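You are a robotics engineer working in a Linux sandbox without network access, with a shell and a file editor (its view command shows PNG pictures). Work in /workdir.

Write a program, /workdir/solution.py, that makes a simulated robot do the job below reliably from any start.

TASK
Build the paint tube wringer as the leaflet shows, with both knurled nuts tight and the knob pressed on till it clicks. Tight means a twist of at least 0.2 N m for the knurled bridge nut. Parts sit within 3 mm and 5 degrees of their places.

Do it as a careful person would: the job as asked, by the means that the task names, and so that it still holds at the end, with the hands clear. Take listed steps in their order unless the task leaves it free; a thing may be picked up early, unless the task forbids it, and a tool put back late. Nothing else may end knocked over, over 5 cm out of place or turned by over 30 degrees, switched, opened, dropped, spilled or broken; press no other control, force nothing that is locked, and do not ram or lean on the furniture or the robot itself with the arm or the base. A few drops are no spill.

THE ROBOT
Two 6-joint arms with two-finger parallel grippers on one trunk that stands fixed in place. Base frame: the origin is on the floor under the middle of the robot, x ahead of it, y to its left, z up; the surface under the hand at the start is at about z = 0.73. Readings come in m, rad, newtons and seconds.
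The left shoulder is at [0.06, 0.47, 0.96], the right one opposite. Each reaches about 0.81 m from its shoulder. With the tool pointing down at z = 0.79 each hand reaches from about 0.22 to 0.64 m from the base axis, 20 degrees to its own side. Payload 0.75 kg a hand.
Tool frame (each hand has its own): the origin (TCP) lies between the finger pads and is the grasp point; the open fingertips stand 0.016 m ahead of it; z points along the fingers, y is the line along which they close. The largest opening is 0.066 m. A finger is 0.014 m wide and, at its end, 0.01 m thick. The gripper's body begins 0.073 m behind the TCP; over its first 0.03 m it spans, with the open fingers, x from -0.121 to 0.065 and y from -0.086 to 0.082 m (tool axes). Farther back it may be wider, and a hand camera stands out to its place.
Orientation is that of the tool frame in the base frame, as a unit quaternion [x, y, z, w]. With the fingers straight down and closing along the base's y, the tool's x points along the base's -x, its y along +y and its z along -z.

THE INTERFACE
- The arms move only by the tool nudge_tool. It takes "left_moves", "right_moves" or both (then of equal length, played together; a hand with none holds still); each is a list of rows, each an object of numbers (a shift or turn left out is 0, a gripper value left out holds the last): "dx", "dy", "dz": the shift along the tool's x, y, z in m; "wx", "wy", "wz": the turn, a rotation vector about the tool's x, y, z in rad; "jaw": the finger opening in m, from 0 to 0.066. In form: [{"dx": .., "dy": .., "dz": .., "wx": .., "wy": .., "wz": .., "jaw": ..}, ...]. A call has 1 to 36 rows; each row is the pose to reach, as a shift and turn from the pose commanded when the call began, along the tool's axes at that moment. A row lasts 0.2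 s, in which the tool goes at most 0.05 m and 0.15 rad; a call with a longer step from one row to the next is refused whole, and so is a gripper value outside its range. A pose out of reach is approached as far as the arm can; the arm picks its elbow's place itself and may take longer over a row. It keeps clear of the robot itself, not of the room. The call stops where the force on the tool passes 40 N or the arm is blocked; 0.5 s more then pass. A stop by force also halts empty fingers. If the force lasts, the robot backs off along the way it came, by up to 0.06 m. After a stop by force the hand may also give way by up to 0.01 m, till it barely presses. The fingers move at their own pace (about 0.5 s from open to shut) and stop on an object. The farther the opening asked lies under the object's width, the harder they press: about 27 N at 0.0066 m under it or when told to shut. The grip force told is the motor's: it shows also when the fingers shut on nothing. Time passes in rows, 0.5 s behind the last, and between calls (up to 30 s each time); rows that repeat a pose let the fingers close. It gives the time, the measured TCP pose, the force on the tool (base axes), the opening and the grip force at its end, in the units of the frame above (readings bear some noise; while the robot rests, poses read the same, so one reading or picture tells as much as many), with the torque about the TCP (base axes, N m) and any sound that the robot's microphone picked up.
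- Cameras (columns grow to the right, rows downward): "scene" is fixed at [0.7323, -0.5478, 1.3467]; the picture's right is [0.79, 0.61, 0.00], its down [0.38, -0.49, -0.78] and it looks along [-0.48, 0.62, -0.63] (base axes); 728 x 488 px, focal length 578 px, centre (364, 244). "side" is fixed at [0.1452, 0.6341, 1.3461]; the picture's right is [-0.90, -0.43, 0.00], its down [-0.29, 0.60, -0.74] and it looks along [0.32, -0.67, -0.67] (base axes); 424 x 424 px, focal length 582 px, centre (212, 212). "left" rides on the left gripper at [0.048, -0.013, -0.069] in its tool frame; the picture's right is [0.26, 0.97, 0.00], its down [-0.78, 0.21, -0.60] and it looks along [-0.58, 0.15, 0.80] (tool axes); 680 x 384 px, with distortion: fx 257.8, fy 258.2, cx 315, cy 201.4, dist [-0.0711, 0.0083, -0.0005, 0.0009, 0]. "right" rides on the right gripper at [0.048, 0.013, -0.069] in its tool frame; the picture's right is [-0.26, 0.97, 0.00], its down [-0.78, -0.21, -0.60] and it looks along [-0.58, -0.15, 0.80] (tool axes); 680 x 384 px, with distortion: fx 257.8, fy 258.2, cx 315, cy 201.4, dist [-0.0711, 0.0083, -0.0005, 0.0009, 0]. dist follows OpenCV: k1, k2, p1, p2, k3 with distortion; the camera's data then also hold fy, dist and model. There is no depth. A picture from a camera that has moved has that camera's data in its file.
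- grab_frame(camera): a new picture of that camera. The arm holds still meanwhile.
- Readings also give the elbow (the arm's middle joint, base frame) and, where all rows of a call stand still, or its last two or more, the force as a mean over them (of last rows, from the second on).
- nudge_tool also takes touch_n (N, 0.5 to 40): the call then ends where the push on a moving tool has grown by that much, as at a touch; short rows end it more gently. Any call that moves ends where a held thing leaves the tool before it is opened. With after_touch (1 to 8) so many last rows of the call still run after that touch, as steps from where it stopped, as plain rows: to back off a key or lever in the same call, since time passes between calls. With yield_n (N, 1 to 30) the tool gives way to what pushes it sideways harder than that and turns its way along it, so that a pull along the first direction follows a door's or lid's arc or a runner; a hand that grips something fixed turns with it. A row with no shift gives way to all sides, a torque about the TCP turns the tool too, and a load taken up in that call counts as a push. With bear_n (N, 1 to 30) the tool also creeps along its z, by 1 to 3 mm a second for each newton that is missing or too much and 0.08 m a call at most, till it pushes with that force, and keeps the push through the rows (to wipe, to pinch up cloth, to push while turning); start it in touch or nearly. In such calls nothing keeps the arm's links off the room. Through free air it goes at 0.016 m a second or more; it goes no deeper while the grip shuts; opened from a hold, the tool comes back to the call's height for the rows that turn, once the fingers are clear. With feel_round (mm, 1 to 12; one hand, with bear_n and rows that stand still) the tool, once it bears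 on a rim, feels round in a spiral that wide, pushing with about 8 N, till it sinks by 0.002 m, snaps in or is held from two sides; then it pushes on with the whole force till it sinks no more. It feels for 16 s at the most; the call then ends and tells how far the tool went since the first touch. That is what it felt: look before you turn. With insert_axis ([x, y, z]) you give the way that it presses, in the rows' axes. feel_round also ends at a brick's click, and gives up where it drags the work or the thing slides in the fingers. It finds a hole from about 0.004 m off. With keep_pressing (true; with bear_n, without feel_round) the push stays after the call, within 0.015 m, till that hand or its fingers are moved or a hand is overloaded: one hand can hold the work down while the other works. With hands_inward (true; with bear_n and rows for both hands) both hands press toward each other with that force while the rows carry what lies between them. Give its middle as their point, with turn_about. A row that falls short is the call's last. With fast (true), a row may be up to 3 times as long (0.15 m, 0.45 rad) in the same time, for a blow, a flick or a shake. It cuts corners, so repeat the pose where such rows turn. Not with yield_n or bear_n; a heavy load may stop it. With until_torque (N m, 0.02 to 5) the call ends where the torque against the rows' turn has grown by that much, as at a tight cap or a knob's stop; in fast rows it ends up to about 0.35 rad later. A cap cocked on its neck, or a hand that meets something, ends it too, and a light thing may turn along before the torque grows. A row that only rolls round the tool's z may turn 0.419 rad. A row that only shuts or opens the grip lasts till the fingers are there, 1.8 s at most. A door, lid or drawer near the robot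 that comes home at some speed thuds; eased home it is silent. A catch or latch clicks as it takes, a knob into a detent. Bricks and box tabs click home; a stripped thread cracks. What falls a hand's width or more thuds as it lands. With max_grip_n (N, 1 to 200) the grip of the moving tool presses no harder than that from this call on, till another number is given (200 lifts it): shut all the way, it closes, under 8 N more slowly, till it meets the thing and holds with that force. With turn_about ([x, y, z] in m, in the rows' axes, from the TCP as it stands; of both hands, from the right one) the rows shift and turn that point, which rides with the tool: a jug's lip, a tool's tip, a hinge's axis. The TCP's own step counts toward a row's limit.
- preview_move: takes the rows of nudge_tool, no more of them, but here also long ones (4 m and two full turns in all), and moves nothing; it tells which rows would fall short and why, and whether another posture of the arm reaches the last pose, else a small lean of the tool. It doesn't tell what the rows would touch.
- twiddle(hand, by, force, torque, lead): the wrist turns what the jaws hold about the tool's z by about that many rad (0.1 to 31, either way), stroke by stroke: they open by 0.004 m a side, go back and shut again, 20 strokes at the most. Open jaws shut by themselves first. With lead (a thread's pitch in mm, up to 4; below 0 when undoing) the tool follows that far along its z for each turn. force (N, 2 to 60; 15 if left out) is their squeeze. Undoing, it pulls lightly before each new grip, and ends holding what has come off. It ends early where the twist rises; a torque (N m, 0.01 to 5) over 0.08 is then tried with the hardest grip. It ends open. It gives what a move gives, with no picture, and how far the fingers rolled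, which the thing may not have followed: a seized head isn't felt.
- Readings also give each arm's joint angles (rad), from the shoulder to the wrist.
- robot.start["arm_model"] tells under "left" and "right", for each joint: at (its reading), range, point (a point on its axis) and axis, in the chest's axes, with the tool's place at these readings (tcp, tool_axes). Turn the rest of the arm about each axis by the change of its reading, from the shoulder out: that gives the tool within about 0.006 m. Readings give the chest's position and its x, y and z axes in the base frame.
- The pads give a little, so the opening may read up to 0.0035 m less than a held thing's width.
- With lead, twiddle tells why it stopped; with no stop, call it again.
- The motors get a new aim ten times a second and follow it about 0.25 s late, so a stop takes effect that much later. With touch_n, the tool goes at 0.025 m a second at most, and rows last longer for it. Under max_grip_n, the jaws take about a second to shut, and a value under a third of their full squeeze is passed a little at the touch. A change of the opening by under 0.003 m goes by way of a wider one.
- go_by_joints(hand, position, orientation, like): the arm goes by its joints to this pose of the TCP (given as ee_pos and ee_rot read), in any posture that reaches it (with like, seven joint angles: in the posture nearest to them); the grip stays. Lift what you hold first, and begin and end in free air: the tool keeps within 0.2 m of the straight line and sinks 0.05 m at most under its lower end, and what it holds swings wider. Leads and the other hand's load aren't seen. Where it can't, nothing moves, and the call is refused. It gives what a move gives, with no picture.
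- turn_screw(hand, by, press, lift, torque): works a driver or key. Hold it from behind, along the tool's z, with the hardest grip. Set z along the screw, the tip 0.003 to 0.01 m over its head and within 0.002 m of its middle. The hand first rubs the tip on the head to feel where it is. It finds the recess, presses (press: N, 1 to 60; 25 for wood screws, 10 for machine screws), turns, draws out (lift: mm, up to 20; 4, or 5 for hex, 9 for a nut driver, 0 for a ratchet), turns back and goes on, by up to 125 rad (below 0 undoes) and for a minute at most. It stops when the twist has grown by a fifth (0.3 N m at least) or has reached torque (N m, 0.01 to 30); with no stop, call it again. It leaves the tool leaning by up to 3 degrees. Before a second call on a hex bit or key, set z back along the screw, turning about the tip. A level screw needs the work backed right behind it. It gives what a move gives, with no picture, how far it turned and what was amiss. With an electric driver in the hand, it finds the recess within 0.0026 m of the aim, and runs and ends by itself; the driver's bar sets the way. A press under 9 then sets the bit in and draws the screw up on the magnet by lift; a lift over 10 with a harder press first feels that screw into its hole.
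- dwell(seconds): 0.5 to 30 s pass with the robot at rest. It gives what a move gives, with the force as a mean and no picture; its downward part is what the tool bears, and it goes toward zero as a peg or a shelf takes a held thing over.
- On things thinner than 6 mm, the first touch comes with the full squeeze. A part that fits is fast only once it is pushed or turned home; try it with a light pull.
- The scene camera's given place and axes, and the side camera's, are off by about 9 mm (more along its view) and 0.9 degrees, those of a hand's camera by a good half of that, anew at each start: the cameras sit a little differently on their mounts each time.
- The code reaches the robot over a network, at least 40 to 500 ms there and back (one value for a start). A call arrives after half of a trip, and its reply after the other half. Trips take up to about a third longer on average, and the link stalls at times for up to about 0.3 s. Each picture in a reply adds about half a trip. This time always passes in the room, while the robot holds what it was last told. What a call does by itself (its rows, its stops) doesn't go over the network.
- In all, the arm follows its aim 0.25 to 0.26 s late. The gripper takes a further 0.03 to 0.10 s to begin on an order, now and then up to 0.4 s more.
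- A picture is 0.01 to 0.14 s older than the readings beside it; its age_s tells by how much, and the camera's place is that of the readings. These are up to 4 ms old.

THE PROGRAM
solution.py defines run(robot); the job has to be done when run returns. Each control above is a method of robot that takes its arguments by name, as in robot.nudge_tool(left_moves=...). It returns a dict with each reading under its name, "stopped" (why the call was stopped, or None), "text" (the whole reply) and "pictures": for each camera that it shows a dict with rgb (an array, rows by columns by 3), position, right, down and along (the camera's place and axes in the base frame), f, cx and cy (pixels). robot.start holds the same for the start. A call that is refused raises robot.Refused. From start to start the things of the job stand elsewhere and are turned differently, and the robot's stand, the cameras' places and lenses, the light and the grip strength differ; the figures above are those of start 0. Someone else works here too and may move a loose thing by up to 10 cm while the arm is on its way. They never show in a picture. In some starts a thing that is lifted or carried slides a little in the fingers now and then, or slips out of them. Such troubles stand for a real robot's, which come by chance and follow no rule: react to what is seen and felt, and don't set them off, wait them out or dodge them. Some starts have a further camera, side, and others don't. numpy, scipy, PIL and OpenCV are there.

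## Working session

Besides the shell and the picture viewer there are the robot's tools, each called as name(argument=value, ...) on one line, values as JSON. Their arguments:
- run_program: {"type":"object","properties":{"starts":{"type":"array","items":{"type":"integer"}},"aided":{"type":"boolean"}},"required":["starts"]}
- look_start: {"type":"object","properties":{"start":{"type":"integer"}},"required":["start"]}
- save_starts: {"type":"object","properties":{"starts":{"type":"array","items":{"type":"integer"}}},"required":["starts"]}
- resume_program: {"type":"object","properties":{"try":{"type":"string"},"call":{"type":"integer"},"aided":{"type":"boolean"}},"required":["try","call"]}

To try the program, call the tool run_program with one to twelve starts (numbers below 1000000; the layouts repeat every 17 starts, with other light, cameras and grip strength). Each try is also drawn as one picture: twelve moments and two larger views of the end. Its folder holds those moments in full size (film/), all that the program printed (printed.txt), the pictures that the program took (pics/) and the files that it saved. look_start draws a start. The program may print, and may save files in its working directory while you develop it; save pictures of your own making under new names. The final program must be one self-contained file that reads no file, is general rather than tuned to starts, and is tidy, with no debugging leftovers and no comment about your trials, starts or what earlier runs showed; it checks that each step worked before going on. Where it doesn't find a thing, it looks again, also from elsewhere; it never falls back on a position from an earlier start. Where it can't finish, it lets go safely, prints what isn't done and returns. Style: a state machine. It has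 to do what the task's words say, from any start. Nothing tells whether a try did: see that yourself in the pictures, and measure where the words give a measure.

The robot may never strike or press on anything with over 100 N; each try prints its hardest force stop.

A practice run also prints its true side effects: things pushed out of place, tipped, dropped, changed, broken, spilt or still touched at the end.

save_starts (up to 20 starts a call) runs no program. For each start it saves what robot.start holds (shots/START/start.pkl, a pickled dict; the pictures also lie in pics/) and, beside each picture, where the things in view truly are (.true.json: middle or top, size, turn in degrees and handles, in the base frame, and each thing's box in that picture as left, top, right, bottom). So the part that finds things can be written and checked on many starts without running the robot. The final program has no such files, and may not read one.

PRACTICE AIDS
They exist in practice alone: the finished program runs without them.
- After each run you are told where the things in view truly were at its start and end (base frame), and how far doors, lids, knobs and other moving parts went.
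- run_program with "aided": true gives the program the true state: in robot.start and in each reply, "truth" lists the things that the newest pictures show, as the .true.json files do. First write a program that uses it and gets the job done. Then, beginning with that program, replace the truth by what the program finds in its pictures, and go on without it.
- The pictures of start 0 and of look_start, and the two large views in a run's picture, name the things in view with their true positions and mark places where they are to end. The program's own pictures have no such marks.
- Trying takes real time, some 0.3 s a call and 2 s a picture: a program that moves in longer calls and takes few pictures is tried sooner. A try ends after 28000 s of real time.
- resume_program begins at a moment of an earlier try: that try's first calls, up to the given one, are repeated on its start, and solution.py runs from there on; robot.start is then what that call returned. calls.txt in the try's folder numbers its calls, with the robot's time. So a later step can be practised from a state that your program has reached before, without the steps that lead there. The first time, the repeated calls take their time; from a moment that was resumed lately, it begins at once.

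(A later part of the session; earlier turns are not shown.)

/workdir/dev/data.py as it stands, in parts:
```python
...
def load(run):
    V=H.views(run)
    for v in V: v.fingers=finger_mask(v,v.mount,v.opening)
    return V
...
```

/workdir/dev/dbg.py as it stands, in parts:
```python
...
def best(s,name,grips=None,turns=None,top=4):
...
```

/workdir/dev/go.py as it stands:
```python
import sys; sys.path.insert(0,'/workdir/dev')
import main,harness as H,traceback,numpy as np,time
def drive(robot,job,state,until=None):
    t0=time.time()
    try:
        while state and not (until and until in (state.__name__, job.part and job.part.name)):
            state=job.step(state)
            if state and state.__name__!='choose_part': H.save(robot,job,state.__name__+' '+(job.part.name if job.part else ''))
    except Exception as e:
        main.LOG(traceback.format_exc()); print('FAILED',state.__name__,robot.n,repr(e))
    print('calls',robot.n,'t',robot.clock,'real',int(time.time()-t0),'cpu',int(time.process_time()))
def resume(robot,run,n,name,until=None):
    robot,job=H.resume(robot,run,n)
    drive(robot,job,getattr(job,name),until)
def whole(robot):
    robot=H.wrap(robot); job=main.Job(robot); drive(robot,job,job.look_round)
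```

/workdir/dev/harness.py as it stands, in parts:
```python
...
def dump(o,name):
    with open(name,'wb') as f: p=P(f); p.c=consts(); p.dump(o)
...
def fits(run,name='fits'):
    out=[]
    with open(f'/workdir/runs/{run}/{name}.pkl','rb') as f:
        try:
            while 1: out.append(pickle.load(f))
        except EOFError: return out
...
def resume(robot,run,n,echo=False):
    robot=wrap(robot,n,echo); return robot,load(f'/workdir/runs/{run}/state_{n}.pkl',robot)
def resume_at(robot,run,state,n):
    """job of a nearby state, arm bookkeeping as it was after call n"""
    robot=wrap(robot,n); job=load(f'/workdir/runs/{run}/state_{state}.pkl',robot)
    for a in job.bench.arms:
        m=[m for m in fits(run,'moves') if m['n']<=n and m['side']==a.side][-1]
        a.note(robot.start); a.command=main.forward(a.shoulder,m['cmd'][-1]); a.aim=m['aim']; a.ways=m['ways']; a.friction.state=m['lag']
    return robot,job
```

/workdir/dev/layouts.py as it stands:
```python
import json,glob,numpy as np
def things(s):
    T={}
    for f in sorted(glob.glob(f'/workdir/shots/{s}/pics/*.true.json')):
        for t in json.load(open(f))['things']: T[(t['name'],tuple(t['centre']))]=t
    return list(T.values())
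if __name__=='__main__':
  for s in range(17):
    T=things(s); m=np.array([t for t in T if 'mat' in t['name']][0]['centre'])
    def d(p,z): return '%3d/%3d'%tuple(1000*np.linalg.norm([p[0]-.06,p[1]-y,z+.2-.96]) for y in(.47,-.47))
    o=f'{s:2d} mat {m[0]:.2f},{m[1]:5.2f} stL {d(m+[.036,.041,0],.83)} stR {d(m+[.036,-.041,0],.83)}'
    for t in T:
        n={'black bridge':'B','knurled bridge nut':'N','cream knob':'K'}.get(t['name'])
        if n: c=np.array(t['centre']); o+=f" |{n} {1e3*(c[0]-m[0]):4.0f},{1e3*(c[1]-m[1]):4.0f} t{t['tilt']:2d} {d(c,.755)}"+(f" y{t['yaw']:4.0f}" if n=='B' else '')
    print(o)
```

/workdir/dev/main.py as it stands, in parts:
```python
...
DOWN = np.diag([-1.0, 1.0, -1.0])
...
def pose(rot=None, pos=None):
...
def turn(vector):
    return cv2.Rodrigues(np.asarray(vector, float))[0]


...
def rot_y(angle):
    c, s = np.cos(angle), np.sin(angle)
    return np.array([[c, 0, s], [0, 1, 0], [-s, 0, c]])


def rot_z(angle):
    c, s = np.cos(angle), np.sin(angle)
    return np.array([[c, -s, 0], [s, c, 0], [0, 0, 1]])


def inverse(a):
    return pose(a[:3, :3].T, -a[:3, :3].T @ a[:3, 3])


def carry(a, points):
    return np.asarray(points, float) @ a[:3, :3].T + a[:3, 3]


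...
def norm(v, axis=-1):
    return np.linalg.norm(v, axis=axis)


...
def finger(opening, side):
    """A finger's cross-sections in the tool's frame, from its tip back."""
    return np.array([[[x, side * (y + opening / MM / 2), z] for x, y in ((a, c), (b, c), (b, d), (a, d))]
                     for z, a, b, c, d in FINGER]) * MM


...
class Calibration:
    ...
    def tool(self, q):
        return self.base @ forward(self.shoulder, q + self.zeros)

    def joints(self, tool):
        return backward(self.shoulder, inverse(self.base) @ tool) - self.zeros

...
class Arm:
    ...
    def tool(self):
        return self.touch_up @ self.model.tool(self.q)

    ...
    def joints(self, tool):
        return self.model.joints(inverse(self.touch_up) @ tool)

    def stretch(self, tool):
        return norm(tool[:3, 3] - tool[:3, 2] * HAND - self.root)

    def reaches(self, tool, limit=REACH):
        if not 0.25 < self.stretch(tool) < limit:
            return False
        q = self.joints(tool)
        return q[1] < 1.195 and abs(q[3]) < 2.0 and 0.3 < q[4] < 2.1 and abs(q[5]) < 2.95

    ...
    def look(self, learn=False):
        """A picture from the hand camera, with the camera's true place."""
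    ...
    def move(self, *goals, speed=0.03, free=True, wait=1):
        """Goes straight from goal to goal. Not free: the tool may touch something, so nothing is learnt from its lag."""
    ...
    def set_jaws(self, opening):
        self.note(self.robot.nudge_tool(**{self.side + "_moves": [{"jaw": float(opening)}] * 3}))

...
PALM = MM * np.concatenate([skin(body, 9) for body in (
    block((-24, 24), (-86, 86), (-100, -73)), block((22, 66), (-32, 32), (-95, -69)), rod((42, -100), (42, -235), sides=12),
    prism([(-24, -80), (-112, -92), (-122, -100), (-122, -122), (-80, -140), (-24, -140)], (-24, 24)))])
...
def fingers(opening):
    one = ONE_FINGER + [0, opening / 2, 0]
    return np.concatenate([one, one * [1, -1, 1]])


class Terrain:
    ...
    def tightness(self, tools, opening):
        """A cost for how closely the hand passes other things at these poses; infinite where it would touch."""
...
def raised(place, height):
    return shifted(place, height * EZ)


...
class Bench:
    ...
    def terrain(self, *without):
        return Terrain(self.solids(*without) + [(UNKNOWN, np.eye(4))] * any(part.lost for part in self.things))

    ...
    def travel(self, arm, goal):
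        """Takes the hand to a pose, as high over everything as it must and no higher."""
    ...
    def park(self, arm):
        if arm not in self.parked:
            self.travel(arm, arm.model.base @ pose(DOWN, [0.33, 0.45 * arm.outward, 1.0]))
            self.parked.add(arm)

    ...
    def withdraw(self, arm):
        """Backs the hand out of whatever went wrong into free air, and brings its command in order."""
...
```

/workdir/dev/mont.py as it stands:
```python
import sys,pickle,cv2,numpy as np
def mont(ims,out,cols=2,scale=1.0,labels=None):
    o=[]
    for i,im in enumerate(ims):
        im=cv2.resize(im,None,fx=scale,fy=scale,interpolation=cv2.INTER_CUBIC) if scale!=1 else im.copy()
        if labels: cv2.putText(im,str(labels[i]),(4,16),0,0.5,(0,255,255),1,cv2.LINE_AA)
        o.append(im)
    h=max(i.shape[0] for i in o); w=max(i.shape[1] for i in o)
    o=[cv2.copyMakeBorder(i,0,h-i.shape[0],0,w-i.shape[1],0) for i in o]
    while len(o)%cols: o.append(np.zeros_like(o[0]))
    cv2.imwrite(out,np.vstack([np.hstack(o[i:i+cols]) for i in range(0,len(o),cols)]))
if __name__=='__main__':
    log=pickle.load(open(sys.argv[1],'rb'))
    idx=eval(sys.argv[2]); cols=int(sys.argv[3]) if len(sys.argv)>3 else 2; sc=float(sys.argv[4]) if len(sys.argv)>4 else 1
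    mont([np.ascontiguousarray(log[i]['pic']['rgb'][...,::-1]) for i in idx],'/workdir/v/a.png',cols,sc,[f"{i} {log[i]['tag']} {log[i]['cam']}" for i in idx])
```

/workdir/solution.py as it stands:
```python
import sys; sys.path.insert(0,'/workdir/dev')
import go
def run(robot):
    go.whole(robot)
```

```bash
cd /workdir; for r in runs/039_*; do echo "## $r"; grep -E "== state|TROUBLE|!!|Error|^[0-9]+ arc" $r/log.txt | cut -c1-110 | sed 's/== state [0-9]* //' | tr '\n' ';'; echo; done
```

```text
## runs/039_start34
70 lower_in steel roller t=170.1;116 lower_in brass roller t=246.5;154 lower_in bridge t=295.8;192 start_nut left nut t=354.3;237 run_nut_down left nut t=426.2;237 arc 43 10;325 tighten_nut left nut t=615.2;361 start_nut right nut t=657.9;395 run_nut_down right nut t=712.1;395 arc 20 15;551 tighten_nut right nut t=978.6;595 press_on knob t=1029.8;656 TROUBLE could not get hold of the knob;656 recover knob t=1206.3;687 press_on knob t=1286.1;749 TROUBLE could not get hold of the knob;749 recover knob t=1474.5;780 press_on knob t=1554.2;842 TROUBLE could not get hold of the knob;842 recover knob t=1741.4;873 press_on knob t=1821.2;935 TROUBLE could not get hold of the knob;935 recover knob t=2008.7;966 press_on knob t=2088.2;1028 TROUBLE could not get hold of the knob;1028 recover knob t=2276.0;1059 press_on knob t=2355.5;1121 TROUBLE could not get hold of the knob;1121 recover knob t=2542.1;1152 press_on knob t=2621.3;1214 TROUBLE could not get hold of the knob;1214 recover knob t=2807.6;1245 press_on knob t=2887.8;1307 TROUBLE could not get hold of the knob;1307 recover knob t=3075.3;1338 press_on knob t=3155.4;1400 TROUBLE could not get hold of the knob;1400 recover knob t=3342.8;1431 press_on knob t=3422.0;1493 TROUBLE could not get hold of the knob;1493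 recover knob t=3607.1;1524 press_on knob t=3686.8;1586 TROUBLE could not get hold of the knob;1586 recover knob t=3871.9;1617 press_on knob t=3951.7;1679 TROUBLE could not get hold of the knob;1679 give_up knob t=4137.8;
## runs/039_start35
70 lower_in steel roller t=173.6;110 lower_in brass roller t=241.7;154 lower_in bridge t=304.5;206 start_nut left nut t=379.1;234 run_nut_down left nut t=423.9;234 arc 24 5;357 tighten_nut left nut t=664.3;396 start_nut right nut t=710.9;445 run_nut_down right nut t=790.7;445 arc 16 35;622 tighten_nut right nut t=1091.9;694 press_on knob t=1179.2;764 TROUBLE could not get hold of the knob;764 recover knob t=1361.9;795 press_on knob t=1444.5;857 TROUBLE could not get hold of the knob;857 recover knob t=1623.1;888 press_on knob t=1705.3;950 TROUBLE could not get hold of the knob;950 recover knob t=1884.1;981 press_on knob t=1966.7;1067 !! heard: snap;1071 TROUBLE the knob does not sit in its place;1071 recover knob t=2170.9;1103 press_on knob t=2258.7;1164 TROUBLE could not get hold of the knob;1164 recover knob t=2473.8;1195 press_on knob t=2555.4;1256 TROUBLE could not get hold of the knob;1256 recover knob t=2761.4;1287 press_on knob t=2842.8;1348 TROUBLE could not get hold of the knob;1348 recover knob t=3049.8;1379 press_on knob t=3131.6;1440 TROUBLE could not get hold of the knob;1440 recover knob t=3333.2;1471 press_on knob t=3414.6;1532 TROUBLE could not get hold of the knob;1532 recover knob t=3615.5;1563 press_on knob t=3697.3;1624 TROUBLE could not get hold of the knob;1624 recover knob t=3901.2;1655 press_on knob t=3982.7;1716 TROUBLE could not get hold of the knob;1716 recover knob t=4189.5;1747 press_on knob t=4270.6;1808 TROUBLE could not get hold of the knob;1808 give_up knob t=4476.0;
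## runs/039_start39
70 lower_in steel roller t=181.3;116 lower_in brass roller t=273.1;160 lower_in bridge t=331.3;170 !! stopped in row 21 (left hand): the held thing left the tool; the commanded pose is now the measured one;170 TROUBLE stopped in row 21 (left hand): the held thing left the tool; the commanded pose is now the measure;170 recover bridge t=350.1;201 lower_in bridge t=435.1;201 TROUBLE no hand can take the bridge;201 recover bridge t=435.1;232 lower_in bridge t=544.7;272 start_nut left nut t=623.1;302 run_nut_down left nut t=671.2;302 arc 42 5;426 tighten_nut left nut t=925.7;460 start_nut right nut t=971.6;483 run_nut_down right nut t=1009.6;483 arc 41 25;591 tighten_nut right nut t=1244.5;750 press_on knob t=1452.5;784 !! heard: snap;788 finish  t=1512.4;
## runs/039_start41
70 lower_in steel roller t=207.2;136 lower_in brass roller t=343.7;201 lower_in bridge t=474.7;235 start_nut left nut t=534.7;273 run_nut_down left nut t=616.2;273 arc 19 20;427 tighten_nut left nut t=946.9;464 start_nut right nut t=1005.6;489 run_nut_down right nut t=1058.2;489 arc 43 10;580 tighten_nut right nut t=1289.0;624 press_on knob t=1358.7;660 !! heard: snap;664 finish  t=1429.4;
## runs/039_start44
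68 lower_in steel roller t=173.7;110 lower_in brass roller t=257.3;146 lower_in bridge t=302.4;158 TROUBLE the fingers did not get round the bridge;158 recover bridge t=323.1;190 lower_in bridge t=412.6;204 TROUBLE the fingers did not get round the bridge;204 recover bridge t=453.7;236 lower_in bridge t=543.5;250 TROUBLE the fingers did not get round the bridge;250 recover bridge t=585.5;282 lower_in bridge t=675.2;296 TROUBLE the fingers did not get round the bridge;296 recover bridge t=717.4;328 lower_in bridge t=807.4;342 TROUBLE the fingers did not get round the bridge;342 recover bridge t=852.7;374 lower_in bridge t=942.6;388 TROUBLE the fingers did not get round the bridge;388 recover bridge t=987.6;420 lower_in bridge t=1077.5;434 TROUBLE the fingers did not get round the bridge;434 recover bridge t=1124.4;466 lower_in bridge t=1214.3;480 TROUBLE the fingers did not get round the bridge;480 recover bridge t=1259.7;512 lower_in bridge t=1349.7;526 TROUBLE the fingers did not get round the bridge;526 recover bridge t=1393.8;558 lower_in bridge t=1483.7;572 TROUBLE the fingers did not get round the bridge;572 recover bridge t=1530.9;604 lower_in bridge t=1620.5;618 TROUBLE the fingers did not get round the bridge;618 recover bridge t=1668.0;650 lower_in bridge t=1758.0;664 TROUBLE the fingers did not get round the bridge;664 give_up bridge t=1804.3;
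## runs/039_start45
70 lower_in steel roller t=178.0;116 lower_in brass roller t=266.5;154 lower_in bridge t=320.6;164 !! stopped in row 4 (right hand): the held thing left the tool; the commanded pose is now the measured one;164 TROUBLE stopped in row 4 (right hand): the held thing left the tool; the commanded pose is now the measure;164 recover bridge t=348.7;196 lower_in bridge t=437.7;213 !! stopped in row 10 (right hand): the held thing left the tool; the commanded pose is now the measured on;213 TROUBLE stopped in row 10 (right hand): the held thing left the tool; the commanded pose is now the measur;213 recover bridge t=470.3;244 lower_in bridge t=554.6;289 start_nut left nut t=629.9;333 run_nut_down left nut t=717.5;333 arc 14 35;552 tighten_nut left nut t=1072.1;645 start_nut right nut t=1186.8;678 run_nut_down right nut t=1246.5;678 arc 17 35;868 tighten_nut right nut t=1571.1;1024 press_on knob t=1763.2;1061 !! heard: snap;1065 finish  t=1829.4;
```

```bash
cd /workdir; sed -n '/^595 == /,/^656 TROUBLE/p' runs/039_start34/log.txt | cut -c1-150 | head -24; echo; sed -n '/^981 == /,/^1103 ==/p' runs/039_start35/log.txt | cut -c1-150 | tail -50
```

```text
595 == state 595 press_on knob t=1029.8
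595 plan 1.92 right <-107.0,16.8,20.0 y90 t35> <23.8,-76.9,46.5 y-89 t55>
599 measure knob [-0.2 0.2 -0.5|0.2 0.3 0.2] 0
606   candidates <-106.8,25.3,0.0 y-0 t0> 0.54
606 found knob <-106.8,25.3,0.0 y-0 t0> 0.54
606 plan 1.92 right <-106.8,16.9,20.0 y90 t35> <23.8,-76.9,46.5 y-89 t55>
609 measure knob [-0.3 0.1 -0.6|-0.1 0.2 -0.1] 0
616   candidates <-106.8,25.3,0.0 y0 t0> 0.574
616 found knob <-106.8,25.3,0.0 y0 t0> 0.574
616 plan 1.92 right <-106.8,16.9,20.0 y90 t35> <23.8,-76.9,46.5 y-89 t55>
619 measure knob [-0.3 0.1 -0.6|0.1 0.2 0.3] 0
626   candidates <-106.8,25.3,0.0 y-0 t0> 0.617
626 found knob <-106.8,25.3,0.0 y-0 t0> 0.617
626 plan 1.92 right <-106.8,16.9,20.0 y90 t35> <23.8,-76.9,46.5 y-89 t55>
629 measure knob [-0.3 0.2 -0.7|0.0 0.2 -0.0] 0
636   candidates <-106.8,25.3,0.0 y-0 t0> 0.584
636 found knob <-106.8,25.3,0.0 y-0 t0> 0.584
636 plan 1.92 right <-106.8,16.9,20.0 y90 t35> <23.8,-76.9,46.5 y-89 t55>
639 measure knob [-0.3 0.2 -0.6|0.1 0.2 0.1] 0
646   candidates <-106.8,25.3,0.0 y-0 t0> 0.644
646 found knob <-106.8,25.3,0.0 y-0 t0> 0.644
646 plan 1.92 right <-106.8,16.9,20.0 y90 t35> <23.8,-76.9,46.5 y-89 t55>
649 measure knob [-0.3 0.2 -0.6|0.1 0.2 0.1] 0
656   candidates <-106.8,25.3,0.0 y-0 t0> 0.641

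1053 slide 17 [0.263 -16.9 0.0753] [-3.3 -0.8 1]
1053   settle [-0.263 0.00216 -0.0753] 0.274
1054 slide 15 [1.41 -15.6 0.973] [-3.1 -1.9 1.1]
1054   settle [-1.41 0.0115 -0.973] 1.71
1055   settle [0.687 0.632 1.59] 1.73
1056   settle [0.346 -0.287 0.606] 0.699
1057   settle [-0.425 -1.09 -0.709] 0.823
1058 slide 13 [0.398 -14 0.937] [-2.8 -3 1]
1058   settle [-0.398 0.00326 -0.937] 1.02
1059   settle [-0.227 -0.166 -0.62] 0.66
1060   settle [-0.116 -0.871 0.00184] 0.109
1061 slide 11 [0.11 -12.8 -0.318] [-2.7 -2.7 1.3]
1061   settle [-0.11 0.000905 0.318] 0.336
1062 slide 9 [-0.515 -10.5 -0.177] [-3.3 -2.1 0.7]
1062   settle [0.515 -0.00423 0.177] 0.545
1063 slide 7 [-0.542 -7.76 -0.394] [-2.7 -3.1 1.1]
1063   settle [0.542 -0.00445 0.394] 0.67
1064 slide 3.5 [-0.67 -4.49 -0.487] [-2.5 -2.1 1]
1064   settle [0.67 -0.0055 0.487] 0.829
1065 slide 8.67e-16 [-0.675 -1.54 -0.294] [-3.5 -3 2.3]
1066 load knob [0.1 -0.0 0.2|0.0 0.5 0.1] 0.496 0.0375
1066 frame [-0.4 0.7 0.1|0.0 0.0 0.7] 0.55
1066 threaded [-0.599 -1.3 -0.464] 0.774
1067 !! heard: snap
1067 press -1.5 [0.342 -0.00368 -0.837] [-2.1 -3 2.4]
1071 frame [0.1 -0.5 -0.1|0.0 0.0 -0.2] 0.701
1071 measure knob [0.6 0.8 -0.0|-0.0 -0.0 0.0] 0
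1071 TROUBLE the knob does not sit in its place
1071 == state 1071 recover knob t=2170.9
1103   candidates <3.7,-3.5,-0.0 y0 t0> 0.316
1103   candidates <3.7,-3.5,-0.0 y0 t0> 0.316 <3.7,-3.5,-0.0 y0 t0> 0.315
1103   candidates <3.7,-3.5,-0.0 y0 t0> 0.316 <-197.3,-245.6,-8.0 y115 t0> 0
1103   candidates <3.7,-3.5,-0.0 y0 t0> 0.316 <-207.1,239.2,-8.0 y71 t0> 0
1103 found frame <3.7,-3.5,-0.0 y0 t0> 0.316
1103   candidates <24.3,-56.6,37.8 y-0 t90> 0.465
1103   candidates <24.3,-56.6,37.8 y-0 t90> 0.466 <24.3,-56.6,37.8 y-0 t90> 0.465
1103   candidates <24.3,-56.6,37.8 y-0 t90> 0.466 <49.3,38.5,27.5 y-60 t19> 0
1103   candidates <24.3,-56.6,37.8 y-0 t90> 0.466 <-26.6,-37.3,2.0 y-28 t22> 0
1103   candidates <24.3,-56.6,37.8 y-0 t90> 0.466 <-34.8,28.7,26.2 y143 t33> 0
1103   candidates <24.3,-56.6,37.8 y-0 t90> 0.466 <29.0,-45.3,11.8 y84 t36> 0.189
1103   candidates <24.3,-56.6,37.8 y-0 t90> 0.466 <171.5,67.4,104.9 y135 t73> 0.0676
1103   candidates <24.3,-56.6,37.8 y-0 t90> 0.466 <181.1,252.0,109.3 y-103 t12> 0.112
1103   candidates <24.3,-56.6,37.8 y-0 t90> 0.466 <27.7,35.6,8.0 y131 t11> 0
1103   candidates <24.3,-56.6,37.8 y-0 t90> 0.466 <35.8,-29.6,26.5 y1 t85> 0.281
1103   candidates <24.3,-56.6,37.8 y-0 t90> 0.466 <35.8,-29.6,26.5 y1 t85> 0.281 <22.6,-57.8,59.1 y-11 t82> 0.21
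1103   candidates <24.3,-56.6,37.8 y-0 t90> 0.466 <35.8,-29.6,26.5 y1 t85> 0.281 <-48.8,-428.7,39.3 y-0 t3> 0
1103   candidates <24.3,-56.6,37.8 y-0 t90> 0.466 <35.8,-29.6,26.5 y1 t85> 0.281 <-144.9,-93.0,52.9 y134 t9> 0
1103   candidates <24.3,-56.6,37.8 y-0 t90> 0.466 <35.8,-29.6,26.5 y1 t85> 0.281 <31.0,29.0,62.0 y0 t0> 0
1103 found knob <24.3,-56.6,37.8 y-0 t90> 0.466
1103 == state 1103 press_on knob t=2258.7
```

```bash
cd /workdir; cat dev/ov.py; sed -n '/^146 == /,/^158 TROUBLE/p' runs/039_start44/log.txt | cut -c1-150; sed -n '/^160 == /,/^232 ==/p' runs/039_start39/log.txt | cut -c1-170|grep -v candid; sed -n '/^154 == /,/^260 /p' runs/039_start45/log.txt | cut -c1-170 | grep -v -E "candid|settle"
```

```text
from data import *
import main
run=sys.argv[1]; calls=eval(sys.argv[2]); zoom=float(sys.argv[3]) if len(sys.argv)>3 else 1; F=H.fits(run); ims=[]
for c in calls:
    v=H.load(f'/workdir/runs/{run}/views/{c:04d}.pkl'); v.fingers=finger_mask(v,v.mount,v.opening); best={}
    for n,name,g,p,s,place in F:
        if n==c and (name not in best or s>best[name][1]): best[name]=(v.place@inverse(place)@p,s)
    items=[(getattr(main,k),p) for k,(p,s) in best.items()]; items.sort(key=lambda i:i[0] is FRAME)
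    if not items: ims.append(np.ascontiguousarray(v.rgb[...,::-1])); continue
    cen=None if zoom>1 else v.place[:3,3]+v.place[:3,:3]@v.rays(np.array([340.,192]))*.1
    im=overlay(v,items,(680,384),zoom=zoom,centre=cen); cv2.putText(im,f'{c} '+' '.join(f'{k[:3]} {s:.2f}' for k,(p,s) in best.items()),(4,14),0,.5,(0,255,255)); ims.append(im)
mont(ims,'/workdir/v/a.png',2)
146 == state 146 lower_in bridge t=302.4
146 plan 6.3 left <6.9,-121.3,23.7 y-9 t34> None
149 measure bridge [0.0 0.0 -0.3|0.2 -0.5 0.0] 0.612
152   settle [2.33 2.44 -4.37] 3.38
153   settle [1.47 2.95 -3.95] 3.33
154   settle [1.49 2.88 -3.82] 3.28
155   settle [1.69 2.88 -3.6] 3.35
156   settle [1.5 2.82 -3.54] 3.24
157   settle [1.31 2.97 -3.57] 3.3
158   settle [1.41 2.98 -3.67] 3.35
158 at grip bridge [-1.4 -2.9 3.7|-0.2 -0.2 -0.3] [-8.6 3.6 12.3]
158 TROUBLE the fingers did not get round the bridge
160 == state 160 lower_in bridge t=331.3
160 plan 0.912 left <31.6,-141.7,28.8 y100 t10> <27.0,-1.2,94.2 y90 t8>
163 measure bridge [-0.1 -0.0 -0.0|0.3 0.3 0.0] 0.538
166   settle [0.433 -0.496 1.12] 0.672
166 at grip bridge [-0.4 0.5 -1.1|0.2 0.2 0.1] [-2.6 3.8 0.7]
169 load bridge [-0.2 0.6 0.2|-0.5 -0.0 -0.1] 0.594 0.0455
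170 !! stopped in row 21 (left hand): the held thing left the tool; the commanded pose is now the measured one
170 TROUBLE stopped in row 21 (left hand): the held thing left the tool; the commanded pose is now the measured one
170 == state 170 recover bridge t=350.1
201 found frame <-0.3,0.3,0.0 y0 t0> 0.308
201 found bridge <-196.4,-104.7,7.7 y-180 t52> 0.69
201 found left nut <136.1,-157.8,-0.0 y-0 t0> 0.729
201 found right nut <-62.1,-145.7,-0.0 y0 t0> 0.712
201 found knob <-36.8,-267.8,-3.2 y-41 t40> 0.442
201 == state 201 lower_in bridge t=435.1
201 plan inf None None None
201 TROUBLE no hand can take the bridge
201 == state 201 recover bridge t=435.1
232 found frame <-0.3,0.3,0.0 y0 t0> 0.314
232 found bridge <6.6,-18.5,74.0 y-10 t0> 0.698
232 found left nut <-62.0,-145.7,-0.0 y0 t0> 0.739
232 found right nut <136.1,-157.8,-0.0 y-0 t0> 0.724
232 found knob <-37.0,-267.8,-3.3 y-40 t40> 0.465
232 == state 232 lower_in bridge t=544.7
154 == state 154 lower_in bridge t=320.6
154 plan 2.76 right <11.0,-149.6,28.0 y112 t36> <26.5,-4.2,95.3 y-90 t30>
159 measure bridge [-0.2 -0.2 -0.1|-0.1 0.3 -0.3] 0.593
162 at grip bridge [0.2 0.2 0.0|0.2 0.1 0.1] [-2.3 -2.1 1.9]
164 !! stopped in row 4 (right hand): the held thing left the tool; the commanded pose is now the measured one
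164 TROUBLE stopped in row 4 (right hand): the held thing left the tool; the commanded pose is now the measured one
164 == state 164 recover bridge t=348.7
196 found frame <-0.3,0.6,-0.0 y0 t0> 0.504
196 found bridge <15.3,-154.4,6.6 y-150 t16> 0.625
196 found left nut <-142.8,-32.8,-0.0 y-0 t0> 0.693
196 found right nut <109.2,-76.8,-0.0 y-0 t0> 0.656
196 found knob <107.2,-162.0,0.0 y-0 t0> 0.651
196 == state 196 lower_in bridge t=437.7
196 plan 2.5 right <5.6,-147.5,23.7 y-69 t34> <26.7,-10.2,91.8 y90 t30>
200 measure bridge [-0.2 -0.0 0.4|-0.8 -0.2 0.1] 0.626
209 at grip bridge [-1.0 1.0 1.4|-0.1 0.1 0.0] [-8.4 -4 8.6]
212 load bridge [1.1 0.2 -0.2|-0.5 0.9 0.2] 0.64 0.0453
213 !! stopped in row 10 (right hand): the held thing left the tool; the commanded pose is now the measured one
213 TROUBLE stopped in row 10 (right hand): the held thing left the tool; the commanded pose is now the measured one
213 == state 213 recover bridge t=470.3
244 found frame <-0.3,0.6,-0.0 y0 t0> 0.501
244 found bridge <17.0,-158.7,6.6 y-160 t16> 0.594
244 found left nut <-142.8,-32.8,-0.0 y-0 t0> 0.692
244 found right nut <109.1,-76.8,-0.0 y-0 t0> 0.657
244 found knob <107.2,-162.0,0.0 y-0 t0> 0.666
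244 == state 244 lower_in bridge t=554.6
244 plan 2.5 right <8.5,-150.3,23.7 y-79 t34> <26.7,-10.1,91.8 y90 t30>
248 measure bridge [-0.1 -0.1 -0.3|-0.2 -0.1 -0.2] 0.632
257 at grip bridge [-0.6 1.3 2.2|-0.2 -0.1 0.2] [-1.9 3 15]
260 load bridge [1.2 -0.0 -0.6|0.3 -0.2 -0.6] 0.65 0.0455
```

```bash
cd /workdir/dev; cat > br.py <<'X'
from data import *
import glob,re,os,main
for run in sorted(glob.glob('/workdir/runs/03[159]_*')+glob.glob('/workdir/runs/04*')):
    r=os.path.basename(run)
    if not os.path.exists(run+'/fits.pkl'): continue
    log=open(run+'/log.txt').read().splitlines(); F=H.fits(r); o=''
    for l in log:
        if 'left the tool' in l and '!!' in l: o+=' FELL@'+l.split()[0]
        if ' load bridge' in l:
            n=int(l.split()[0]); v=H.load(f'{run}/views/{n:04d}.pkl')
            f=max([f for f in F if f[0]==n and f[1]=='BRIDGE'],key=lambda f:f[4]); tool=f[5]@inverse(v.mount)
            h=inverse(f[3])@tool; tips=[carry(h,finger(v.opening,s)[0,:2])*1e3 for s in(-1,1)]
            o+=f' | {n}: z '+'/'.join(f'{t[:,2].min():.1f},{t[:,2].max():.1f}' for t in tips)+f' y{tips[0][:,1].mean():.0f} o{v.opening*1e3:.1f}'
    if o: print(r,o)
X
python3 br.py; python3 ov.py 039_start34 "[599,609]" 2; cp ../v/a.png ../v/b.png;  python3 ov.py 039_start45 "[159,212]" 1; python3 -c "
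import cv2,numpy as np
a,b=cv2.imread('/workdir/v/a.png'),cv2.imread('/workdir/v/b.png'); cv2.imwrite('/workdir/v/a.png',np.vstack([b,a]))"
```

```text
031_start11  | 178: z 1.9,6.9/1.9,6.9 y1 o45.0 | 182: z 5.4,10.4/5.3,10.3 y1 o45.0 | 199: z 5.4,10.5/5.2,10.2 y1 o45.0
031_start3  | 163: z 3.9,7.7/3.7,7.5 y-14 o45.4 | 165: z 4.1,7.8/3.7,7.5 y-15 o45.4 | 181: z 4.5,4.6/4.5,4.5 y-0 o45.3 | 184: z 4.2,4.3/4.5,4.5 y-0 o45.3 | 204: z 3.8,3.9/4.5,4.5 y-0 o45.3 FELL@358
035_start13  | 229: z 4.0,4.2/4.2,4.4 y-0 o45.6 | 232: z 4.0,4.2/4.0,4.1 y-1 o45.6 | 254: z 4.3,4.4/3.9,3.9 y-0 o45.2 | 257: z 3.9,3.9/4.0,4.0 y-0 o45.2 | 277: z 3.9,3.9/4.0,4.0 y-0 o45.2 FELL@497
035_start16  | 184: z 5.8,6.2/6.1,6.5 y0 o45.1 | 187: z 5.7,6.1/6.0,6.5 y0 o45.0 | 208: z 3.7,5.0/2.8,4.2 y-1 o45.4 | 212: z 3.5,4.9/2.8,4.1 y-1 o45.4 | 235: z 3.6,5.0/3.0,4.4 y-1 o45.4 FELL@367
035_start3  | 168: z 3.6,7.4/3.3,7.1 y-15 o45.4 | 170: z 3.8,7.5/3.3,7.0 y-15 o45.4 | 186: z 4.7,4.7/4.5,4.5 y0 o45.6 | 189: z 4.5,4.5/4.4,4.4 y0 o45.6 | 209: z 4.3,4.4/4.4,4.5 y0 o45.6 FELL@339
035_start4  | 209: z 1.5,5.2/-0.0,3.7 y2 o45.8
035_start5  | 166: z 3.1,4.4/2.9,4.3 y0 o45.2 | 169: z 3.0,4.4/2.8,4.2 y0 o45.2 | 185: z 3.0,4.4/2.8,4.2 y0 o45.2
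039_start34  | 164: z 3.1,6.9/3.3,7.1 y1 o45.6 | 168: z 3.1,6.9/3.3,7.1 y1 o45.6 | 188: z 3.1,6.9/3.3,7.1 y1 o45.6
039_start35  | 170: z 4.5,9.5/3.7,8.8 y-3 o45.0 | 174: z 4.4,9.5/3.8,8.9 y-3 o45.0 | 202: z 4.4,9.6/3.9,9.1 y-3 o45.0
039_start39  | 169: z 2.5,3.8/2.1,3.4 y1 o45.5 FELL@170 | 243: z 3.4,7.1/2.7,6.4 y-0 o45.4 | 246: z 3.3,7.0/2.8,6.5 y-0 o45.4 | 268: z 3.2,6.9/2.7,6.4 y-0 o45.4
039_start41  | 211: z 3.2,5.8/2.7,5.3 y1 o45.3 | 214: z 3.2,5.8/3.0,5.6 y2 o45.3 | 231: z 3.2,5.9/2.9,5.6 y2 o45.3
039_start45  FELL@164 | 212: z 4.2,9.1/4.0,8.8 y-2 o45.3 FELL@213 | 260: z 4.2,9.3/4.2,9.3 y-2 o45.5 | 264: z 6.3,11.6/6.0,11.3 y-3 o45.5 | 285: z 6.2,11.6/5.8,11.1 y-4 o45.5
```

View /workdir/v/a.png

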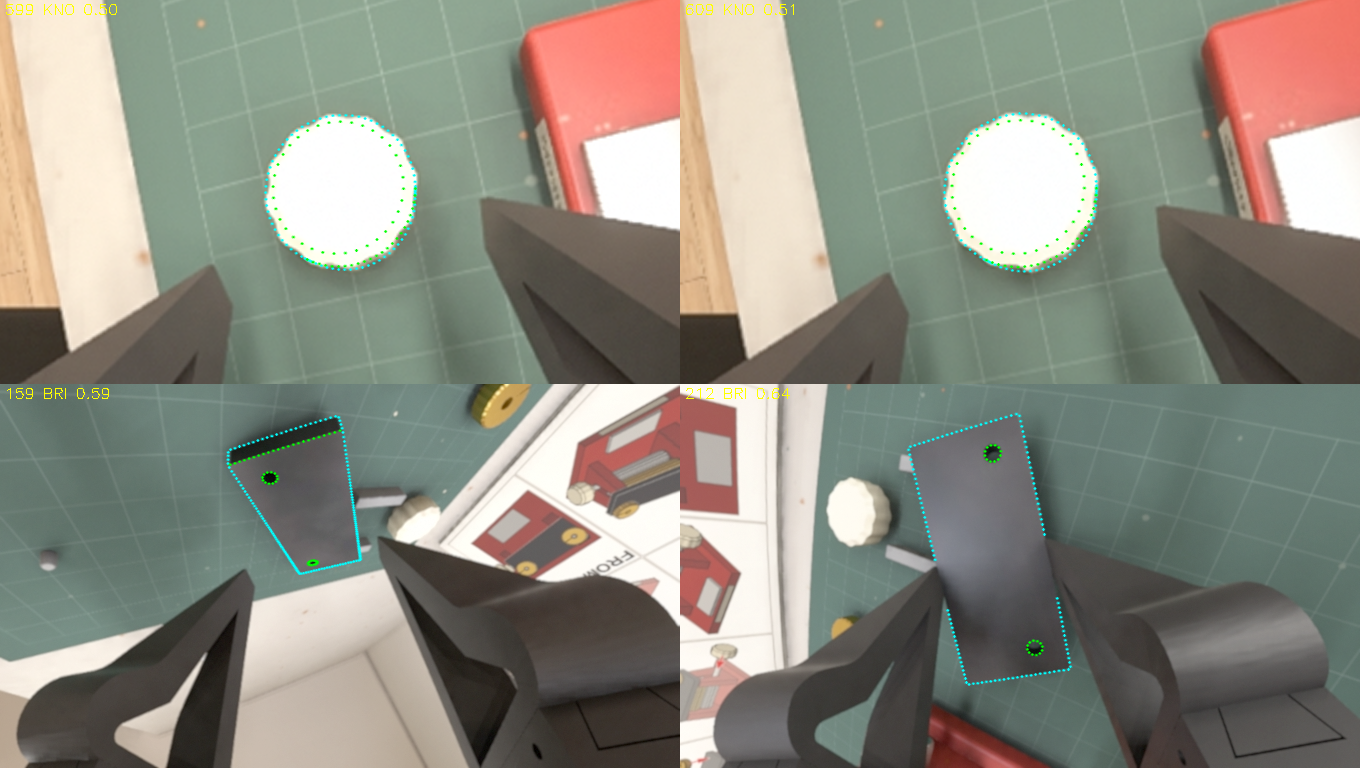

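```bash
cd /workdir; for r in runs/03[159]_*; do awk -v r=${r#runs/} '/ load /{n=$1; s=$0; sub(/.*load /,"",s); name=s; sub(/ \[.*/,"",name); g=s; sub(/^[^[]*\[/,"",g); split(g,p,"|"); split(p[1],v," "); d=sqrt(v[1]^2+v[2]^2+v[3]^2); first=(name!=last); last=name; if(d>1.8) printf "%s %s%s %s; ", n, first?"FIRST ":"", name, "[" substr(g,1,index(g,"]")); } END{print " <-" r}' $r/log.txt; done; grep -E "^(169|170) " runs/039_start39/replies.txt | sed 's/left_joint.*//' | cut -c1-330; grep -E "^(163|164|212|213) " runs/039_start45/replies.txt | sed 's/right_joint.*//' | cut -c1-330
```

```text
79 FIRST steel roller [1.3 1.2 -0.5|-2.5 -1.2 0.9]; 82 steel roller [0.8 -0.7 -1.8|1.1 1.5 -0.4]; 122 steel roller [9.4 0.0 -0.6|-0.5 -1.7 -0.5]; 135 FIRST brass roller [-0.2 0.4 -3.0|-0.8 1.3 0.2]; 163 brass roller [1.5 -0.1 -1.3|0.1 1.2 -0.1]; 182 bridge [1.9 -0.0 2.8|-0.2 0.4 0.1]; 213 FIRST left nut [-1.1 0.7 1.5|-0.9 -0.1 -0.1];  <-031_start11
109 steel roller [2.3 -0.1 -0.9|0.2 0.4 -0.4];  <-031_start3
 <-031_start5
81 FIRST steel roller [-1.0 0.1 -3.3|-0.1 -0.8 0.4]; 131 FIRST brass roller [-0.6 0.1 -3.5|-0.3 -1.5 0.7]; 296 FIRST left nut [-1.7 0.7 0.3|-1.1 -0.3 0.1];  <-035_start13
184 FIRST bridge [0.2 -0.8 3.5|0.4 -2.2 -0.2]; 249 FIRST left nut [-2.3 1.0 0.9|-1.6 -2.9 0.3];  <-035_start16
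228 left nut [-2.2 0.2 1.5|-0.2 -3.9 0.1];  <-035_start3
79 FIRST steel roller [0.3 0.3 -2.7|-0.9 0.8 -0.0]; 82 steel roller [0.1 -0.1 2.2|-0.3 -0.4 -0.0]; 131 FIRST brass roller [0.6 0.4 -2.1|-1.2 0.2 0.1]; 209 FIRST bridge [2.4 0.7 -3.2|-1.8 -0.2 -0.6];  <-035_start4
 <-035_start5
 <-035_start8
202 FIRST left nut [-2.0 0.2 1.0|-0.6 -6.0 -0.0]; 372 FIRST right nut [-2.1 -0.3 0.9|0.6 -1.2 -0.0];  <-039_start34
106 steel roller [-3.5 0.3 10.1|-0.6 -1.7 0.7]; 123 brass roller [0.2 -1.1 -2.1|2.3 1.4 -1.0]; 170 FIRST bridge [1.4 0.8 -1.3|-0.7 -0.4 -0.6]; 406 FIRST right nut [-1.2 0.4 2.3|-0.4 -1.1 -0.1];  <-039_start35
112 steel roller [-1.8 0.0 -0.6|-0.0 1.5 -0.6]; 469 FIRST right nut [-2.0 0.6 2.3|-0.7 -0.1 -0.0]; 761 FIRST knob [-1.9 -1.0 -1.6|1.7 -3.5 -0.4];  <-039_start39
97 steel roller [0.2 -0.2 2.1|0.3 -1.9 -0.5]; 132 steel roller [-2.4 0.3 -1.0|-0.1 7.6 1.7]; 168 brass roller [0.3 -0.5 2.2|1.0 -3.9 -1.0]; 197 brass roller [-1.6 -0.1 2.7|0.2 -3.9 -0.3]; 245 FIRST left nut [2.2 0.2 -0.2|-0.9 1.6 -0.1]; 263 left nut [-0.6 0.1 1.8|-0.1 -1.7 0.0]; 474 FIRST right nut [1.6 0.3 1.5|-0.5 5.1 0.1];  <-039_start41
 <-039_start44
79 FIRST steel roller [-1.0 0.9 1.3|-1.4 -1.3 1.6]; 112 steel roller [9.2 0.6 -0.5|-1.4 -0.8 -0.1]; 264 bridge [0.1 0.0 2.6|-0.5 -1.8 0.1]; 310 FIRST left nut [-2.0 0.3 1.9|-0.2 -0.4 -0.1]; 656 FIRST right nut [-0.8 -0.2 2.0|0.3 -0.4 -0.0]; 659 right nut [-1.1 -0.3 1.7|0.2 -0.2 0.1];  <-039_start45
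169 grab_frame {'camera': 'left'} taken
170 nudge_tool {'left_moves': 22} clock: 350.1 | left_ee_pos: [0.3719, 0.1315, 0.8811] | left_contact_force: [0.0, 0.8, 0.7] | left_ft_torque: [-0.02, 0.03, 0.02] | left_gripper_width: 0.0 | left_gripper_force: 15.0 | 
163 nudge_tool {'right_moves': 3} clock: 346.4 | right_ee_pos: [0.5008, -0.1749, 0.7646] | right_contact_force: [-3.9, -3.1, 2.7] | right_mean force: [-3.66, -3.11, 2.0] | right_ft_torque: [-0.03, -0.02, -0.03] | right_gripper_width: 0.0452 | right_gripper_force: 29.1 | 
164 nudge_tool {'right_moves': 4} clock: 348.7 | right_ee_pos: [0.4977, -0.178, 0.7843] | right_contact_force: [-0.7, -0.3, -0.4] | right_ft_torque: [-0.01, 0.02, 0.02] | right_gripper_width: 0.0 | right_gripper_force: 21.7 | 
212 grab_frame {'camera': 'right'} taken
213 nudge_tool {'right_moves': 36} clock: 470.3 | right_ee_pos: [0.4965, -0.1807, 0.8803] | right_contact_force: [0.4, 1.2, 0.3] | right_ft_torque: [-0.01, 0.04, -0.01] | right_gripper_width: 0.0001 | right_gripper_force: 21.9 | 
```

```bash
cd /workdir; grep -E "^(150|151|152|153|158) " runs/039_start44/replies.txt | sed 's/left_elbow.*//' | cut -c1-420; grep -E "at grip bridge|^[0-9]+ plan" runs/039_start44/log.txt | cut -c1-120 | tail -12; ls runs/039_start44/film; cd dev;  python3 ov.py 039_start44 "[149]" 1
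```

```text
150 nudge_tool {'left_moves': 5} clock: 314.6 | left_ee_pos: [0.4898, 0.0653, 0.7727] | left_contact_force: [-1.0, 2.1, 0.6] | left_ft_torque: [0.01, 0.07, 0.01] | left_gripper_width: 0.0551 | left_gripper_force: 0.1 | left_joint angles: [0.925, 1.059, 0.0, 0.887, -0.567, 1.19, -2.023] | left joints allow a turn about the tool's z of: [1.047, -5.061]
151 nudge_tool {'left_moves': 3} clock: 315.8 | left_ee_pos: [0.4953, 0.0712, 0.7611] | left_contact_force: [-4.0, 3.1, 0.6] | left_ft_torque: [-0.02, 0.02, 0.08] | left_gripper_width: 0.0551 | left_gripper_force: 0.0 | left_joint angles: [0.911, 1.086, 0.0, 0.874, -0.569, 1.182, -2.028] | left joints allow a turn about the tool's z of: [0.873, -5.061]
152 nudge_tool {'left_moves': 2} clock: 316.9 | left_ee_pos: [0.4969, 0.0692, 0.7595] | left_contact_force: [-8.8, 7.7, 8.0] | left_ft_torque: [-0.17, 0.1, -0.14] | left_gripper_width: 0.0541 | left_gripper_force: 0.0 | left_joint angles: [0.911, 1.098, 0.0, 0.853, -0.569, 1.187, -2.037] | left joints allow a turn about the tool's z of: [0.873, -5.061]
153 nudge_tool {'left_moves': 2} clock: 317.9 | left_ee_pos: [0.4978, 0.0689, 0.759] | left_contact_force: [-4.3, 0.2, 11.3] | left_ft_torque: [-0.25, 0.19, -0.24] | left_gripper_width: 0.0542 | left_gripper_force: 0.0 | left_joint angles: [0.911, 1.098, 0.0, 0.857, -0.576, 1.178, -2.039] | left joints allow a turn about the tool's z of: [1.047, -5.061]
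158 nudge_tool {'left_moves': 2} clock: 323.1 | left_ee_pos: [0.4979, 0.0689, 0.7588] | left_contact_force: [-8.6, 3.6, 12.3] | left_ft_torque: [-0.16, 0.18, -0.24] | left_gripper_width: 0.0542 | left_gripper_force: 0.1 | left_joint angles: [0.911, 1.094, 0.0, 0.862, -0.572, 1.171, -2.033] | left joints allow a turn about the tool's z of: [1.047, -5.061]
420 plan 6.11 left <6.3,-120.0,23.7 y-10 t34> None
434 at grip bridge [-0.6 -4.2 3.5|-0.6 -0.2 -0.3] [-1.4 -3.5 11.5]
466 plan 5.95 left <5.9,-118.2,23.7 y-12 t34> None
480 at grip bridge [-0.0 -3.6 3.7|-0.2 -0.5 -0.6] [-1.1 -3.1 11.9]
512 plan 5.93 left <5.6,-117.9,23.7 y-12 t34> None
526 at grip bridge [-2.1 -3.6 3.6|-0.0 -0.3 -0.1] [-8.1 2.5 14.6]
558 plan 5.93 left <5.6,-117.9,23.7 y-12 t34> None
572 at grip bridge [-1.1 -2.9 3.6|-0.3 -0.3 -0.3] [-9 4.5 14.2]
604 plan 5.87 left <5.5,-117.0,23.7 y-13 t34> None
618 at grip bridge [-1.3 -4.1 3.7|-0.2 -0.2 -0.4] [-9.9 5.4 11.9]
650 plan 5.87 left <5.1,-116.8,23.7 y-13 t34> None
664 at grip bridge [-0.8 -3.2 3.5|-0.3 -0.3 -0.1] [-2.9 -2.5 12]
00_0s.png
01_45s.png
02_111s.png
03_169s.png
04_270s.png
05_375s.png
06_604s.png
07_841s.png
08_1044s.png
09_1239s.png
10_1544s.png
11_1825s.png
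```

View /workdir/v/a.png

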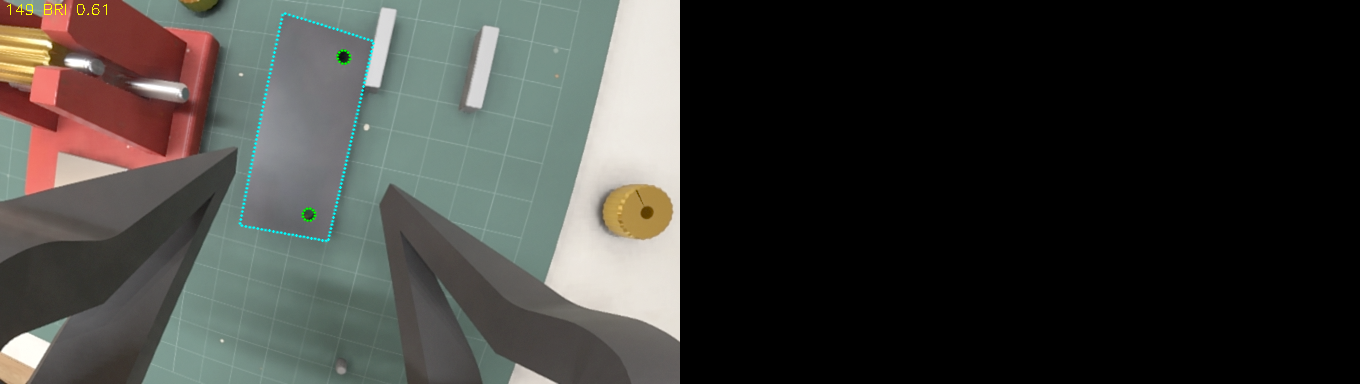

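```bash
cd /workdir/dev; cat > near.py <<'X'
from data import *
import main
def dist(shape,place,pts):
    p=carry(inverse(place),pts); d=np.array([(p@pl[:,:3].T+pl[:,3]).max(1) for pl in shape.planes]); return d.min(0),d.argmin(0)
def report(run,state,n):
    job=H.load(f'/workdir/runs/{run}/state_{state}.pkl'); b=job.bench
    m=[m for m in H.fits(run,'moves') if m['n']<=n][-1]; arm=[a for a in b.arms if a.side==m['side']][0]; arm.q=m['q']; tool=arm.tool
    print(H.fmt(tool),tool[:3,:3].round(2).tolist())
    for nm,pts in(('fingers',fingers(float(sys.argv[4])*1e-3)),('palm',PALM)):
        for p in b.things:
            if p.place is None: continue
            d,k=dist(p.kind.shape,p.place,carry(tool,pts)); i=d.argmin()
            if d[i]<0.025: print(nm,p.name,'body',k[i],f'{d[i]*1e3:.1f}','tool pt',(pts[i]*1e3).round(),'world',(carry(tool,pts[i])*1e3).round())
        print(nm,'lowest',carry(tool,pts)[:,2].min()*1e3)
report(sys.argv[1],int(sys.argv[2]),int(sys.argv[3]))
X
python3 near.py 039_start44 158 152 54.1; python3 near.py 039_start44 158 158 54.2; python3 near.py 039_start44 664 664 54.2
```

```text
<4.5,-123.8,27.6 y-9 t34> [[0.86, 0.0, 0.51], [-0.14, -0.96, 0.25], [0.49, -0.29, -0.83]]
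fingers steel roller body 1 21.9 tool pt [  5. -37.  -1.] world [  8. -89.  42.]
fingers bridge body 0 3.0 tool pt [ -2. -27.  16.] world [ 11. -94.  21.]
fingers lowest 5.1156910620377385
palm lowest 42.26950447661104
<5.4,-124.2,26.9 y-9 t34> [[0.86, 0.0, 0.51], [-0.14, -0.96, 0.24], [0.49, -0.28, -0.83]]
fingers steel roller body 1 22.0 tool pt [  1. -37.   0.] world [  6. -89.  37.]
fingers bridge body 0 2.3 tool pt [ -2. -27.  16.] world [ 12. -94.  20.]
fingers lowest 4.665003502991965
palm lowest 41.20380503549642
<4.2,-120.0,26.7 y-14 t35> [[0.85, -0.07, 0.53], [-0.2, -0.96, 0.2], [0.49, -0.28, -0.82]]
fingers frame body 0 24.1 tool pt [-10. -39.  -6.] world [ -5. -82.  37.]
fingers steel roller body 1 18.3 tool pt [  5. -37.  -1.] world [ 10. -86.  41.]
fingers bridge body 0 1.9 tool pt [ -2. -27.  16.] world [ 13. -90.  20.]
fingers lowest 4.515508516369466
palm lowest 40.71036825413557
```

```bash
cd /workdir
cat > dev/e_tip.py <<'X'
import sys; sys.path.insert(0,'/workdir/dev')
import main,harness as H,numpy as np,traceback,pickle
from main import *
def run(robot):
    robot,job=H.resume(robot,'039_start39',70); b=job.bench; arm=b.left; L=main.LOG; out=[]
    b.park(b.right); arm.set_jaws(0.04)
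    for lean,skew in ((0,0),(20,0),(40,0),(52,0),(-20,0),(-40,0),(-52,0),(0,16),(0,-16),(0,32),(0,-32),(34,16),(-34,16),(34,-16),(-34,-16),(10,0),(-10,0)):
      try:
        T=b.terrain(); pts=fingers(arm.opening); best=None
        for yaw in np.radians(np.arange(0,360,20)):
          for spot in ((-0.1,0.03),(-0.11,-0.03),(0.11,0.05),(0.1,0.1),(-0.11,0.08)):
            rot=rot_z(yaw)@turn([np.radians(skew),0,0])@DOWN@rot_y(np.radians(lean))
            tool=pose(rot,[*spot,-(pts@rot[2]).min()])
            if arm.reaches(raised(tool,-0.01),0.56) and T.tightness([raised(tool,0.002)],0.05)==0:
                c=abs(arm.stretch(tool)-0.45)*5+0.05*norm(arm.joints(tool)[[3,5]])
                if best is None or c<best[0]: best=(c,tool)
        if best is None: L('none',lean,skew); continue
        tool=best[1]; b.travel(arm,raised(tool,0.03)); arm.look(); arm.move(raised(tool,0.012),speed=0.006); arm.move(raised(tool,0.009),speed=0.004); f0=arm.force[2]
        for h in np.arange(0.006,-0.02,-0.003):
            arm.move(raised(tool,h),speed=0.004,free=False,wait=2)
            if arm.tool[2,3]-tool[2,3]-h>0.005: break
        v=arm.look(); low=carry(v.tool,pts)[:,2].min()
        L('tip',lean,skew,v.located,'model low',low*1e3,'h',v.tool[2,3]*1e3,-v.tool[2,:3],arm.opening*1e3,arm.force[2]-f0)
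        out.append((lean,skew,v.located,v.tool,arm.opening)); pickle.dump(out,open('tips.pkl','wb'))
        arm.move(raised(tool,0.03),speed=0.01,free=False)
      except Exception: L(traceback.format_exc()); b.withdraw(arm); arm.set_jaws(0.04)
X
printf "import sys; sys.path.insert(0,'/workdir/dev')\nimport e_tip\ndef run(robot): e_tip.run(robot)\n" > solution.py; cd dev; python3 -c "import e_tip"
```

```text
(no output)
```

resume_program(try="runs/039_start39", call=70)

```text
start 39: the program ran to its end; ended at 359 s after 101 calls; force stops 0; side effects: none; picture: runs/040_start39/film.png
truly, at the start (base frame, m): steel drive roller middle [0.28, 0.293, 0.753], turned 0.0 degrees; brass roller middle [0.38, 0.305, 0.753], turned 0.0 degrees; black bridge middle [0.373, -0.01, 0.747], turned -79.0 degrees; knurled bridge nut middle [0.476, -0.028, 0.745], turned 47.0 degrees; knurled bridge nut middle [0.278, -0.016, 0.745], turned -6.0 degrees; cream knob middle [0.298, -0.143, 0.744], turned -23.0 degrees; wringer frame middle [0.343, 0.13, 0.784], turned -90.0 degrees; wringer work mat middle [0.34, 0.13, 0.743], turned -90.0 degrees; wringer leaflet middle [0.652, 0.098, 0.863], turned -96.0 degrees
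truly, at the end (base frame, m): steel drive roller middle [0.28, 0.293, 0.753], turned 0.0 degrees; brass roller middle [0.38, 0.305, 0.753], turned 0.0 degrees; black bridge middle [0.373, -0.01, 0.747], turned -79.0 degrees; knurled bridge nut middle [0.476, -0.028, 0.745], turned 47.0 degrees; knurled bridge nut middle [0.278, -0.016, 0.745], turned -6.0 degrees; cream knob middle [0.298, -0.144, 0.744], turned -23.0 degrees; wringer frame middle [0.343, 0.13, 0.784], turned -90.0 degrees; wringer work mat middle [0.34, 0.13, 0.743], turned -90.0 degrees; wringer leaflet middle [0.652, 0.098, 0.863], turned -96.0 degrees
```

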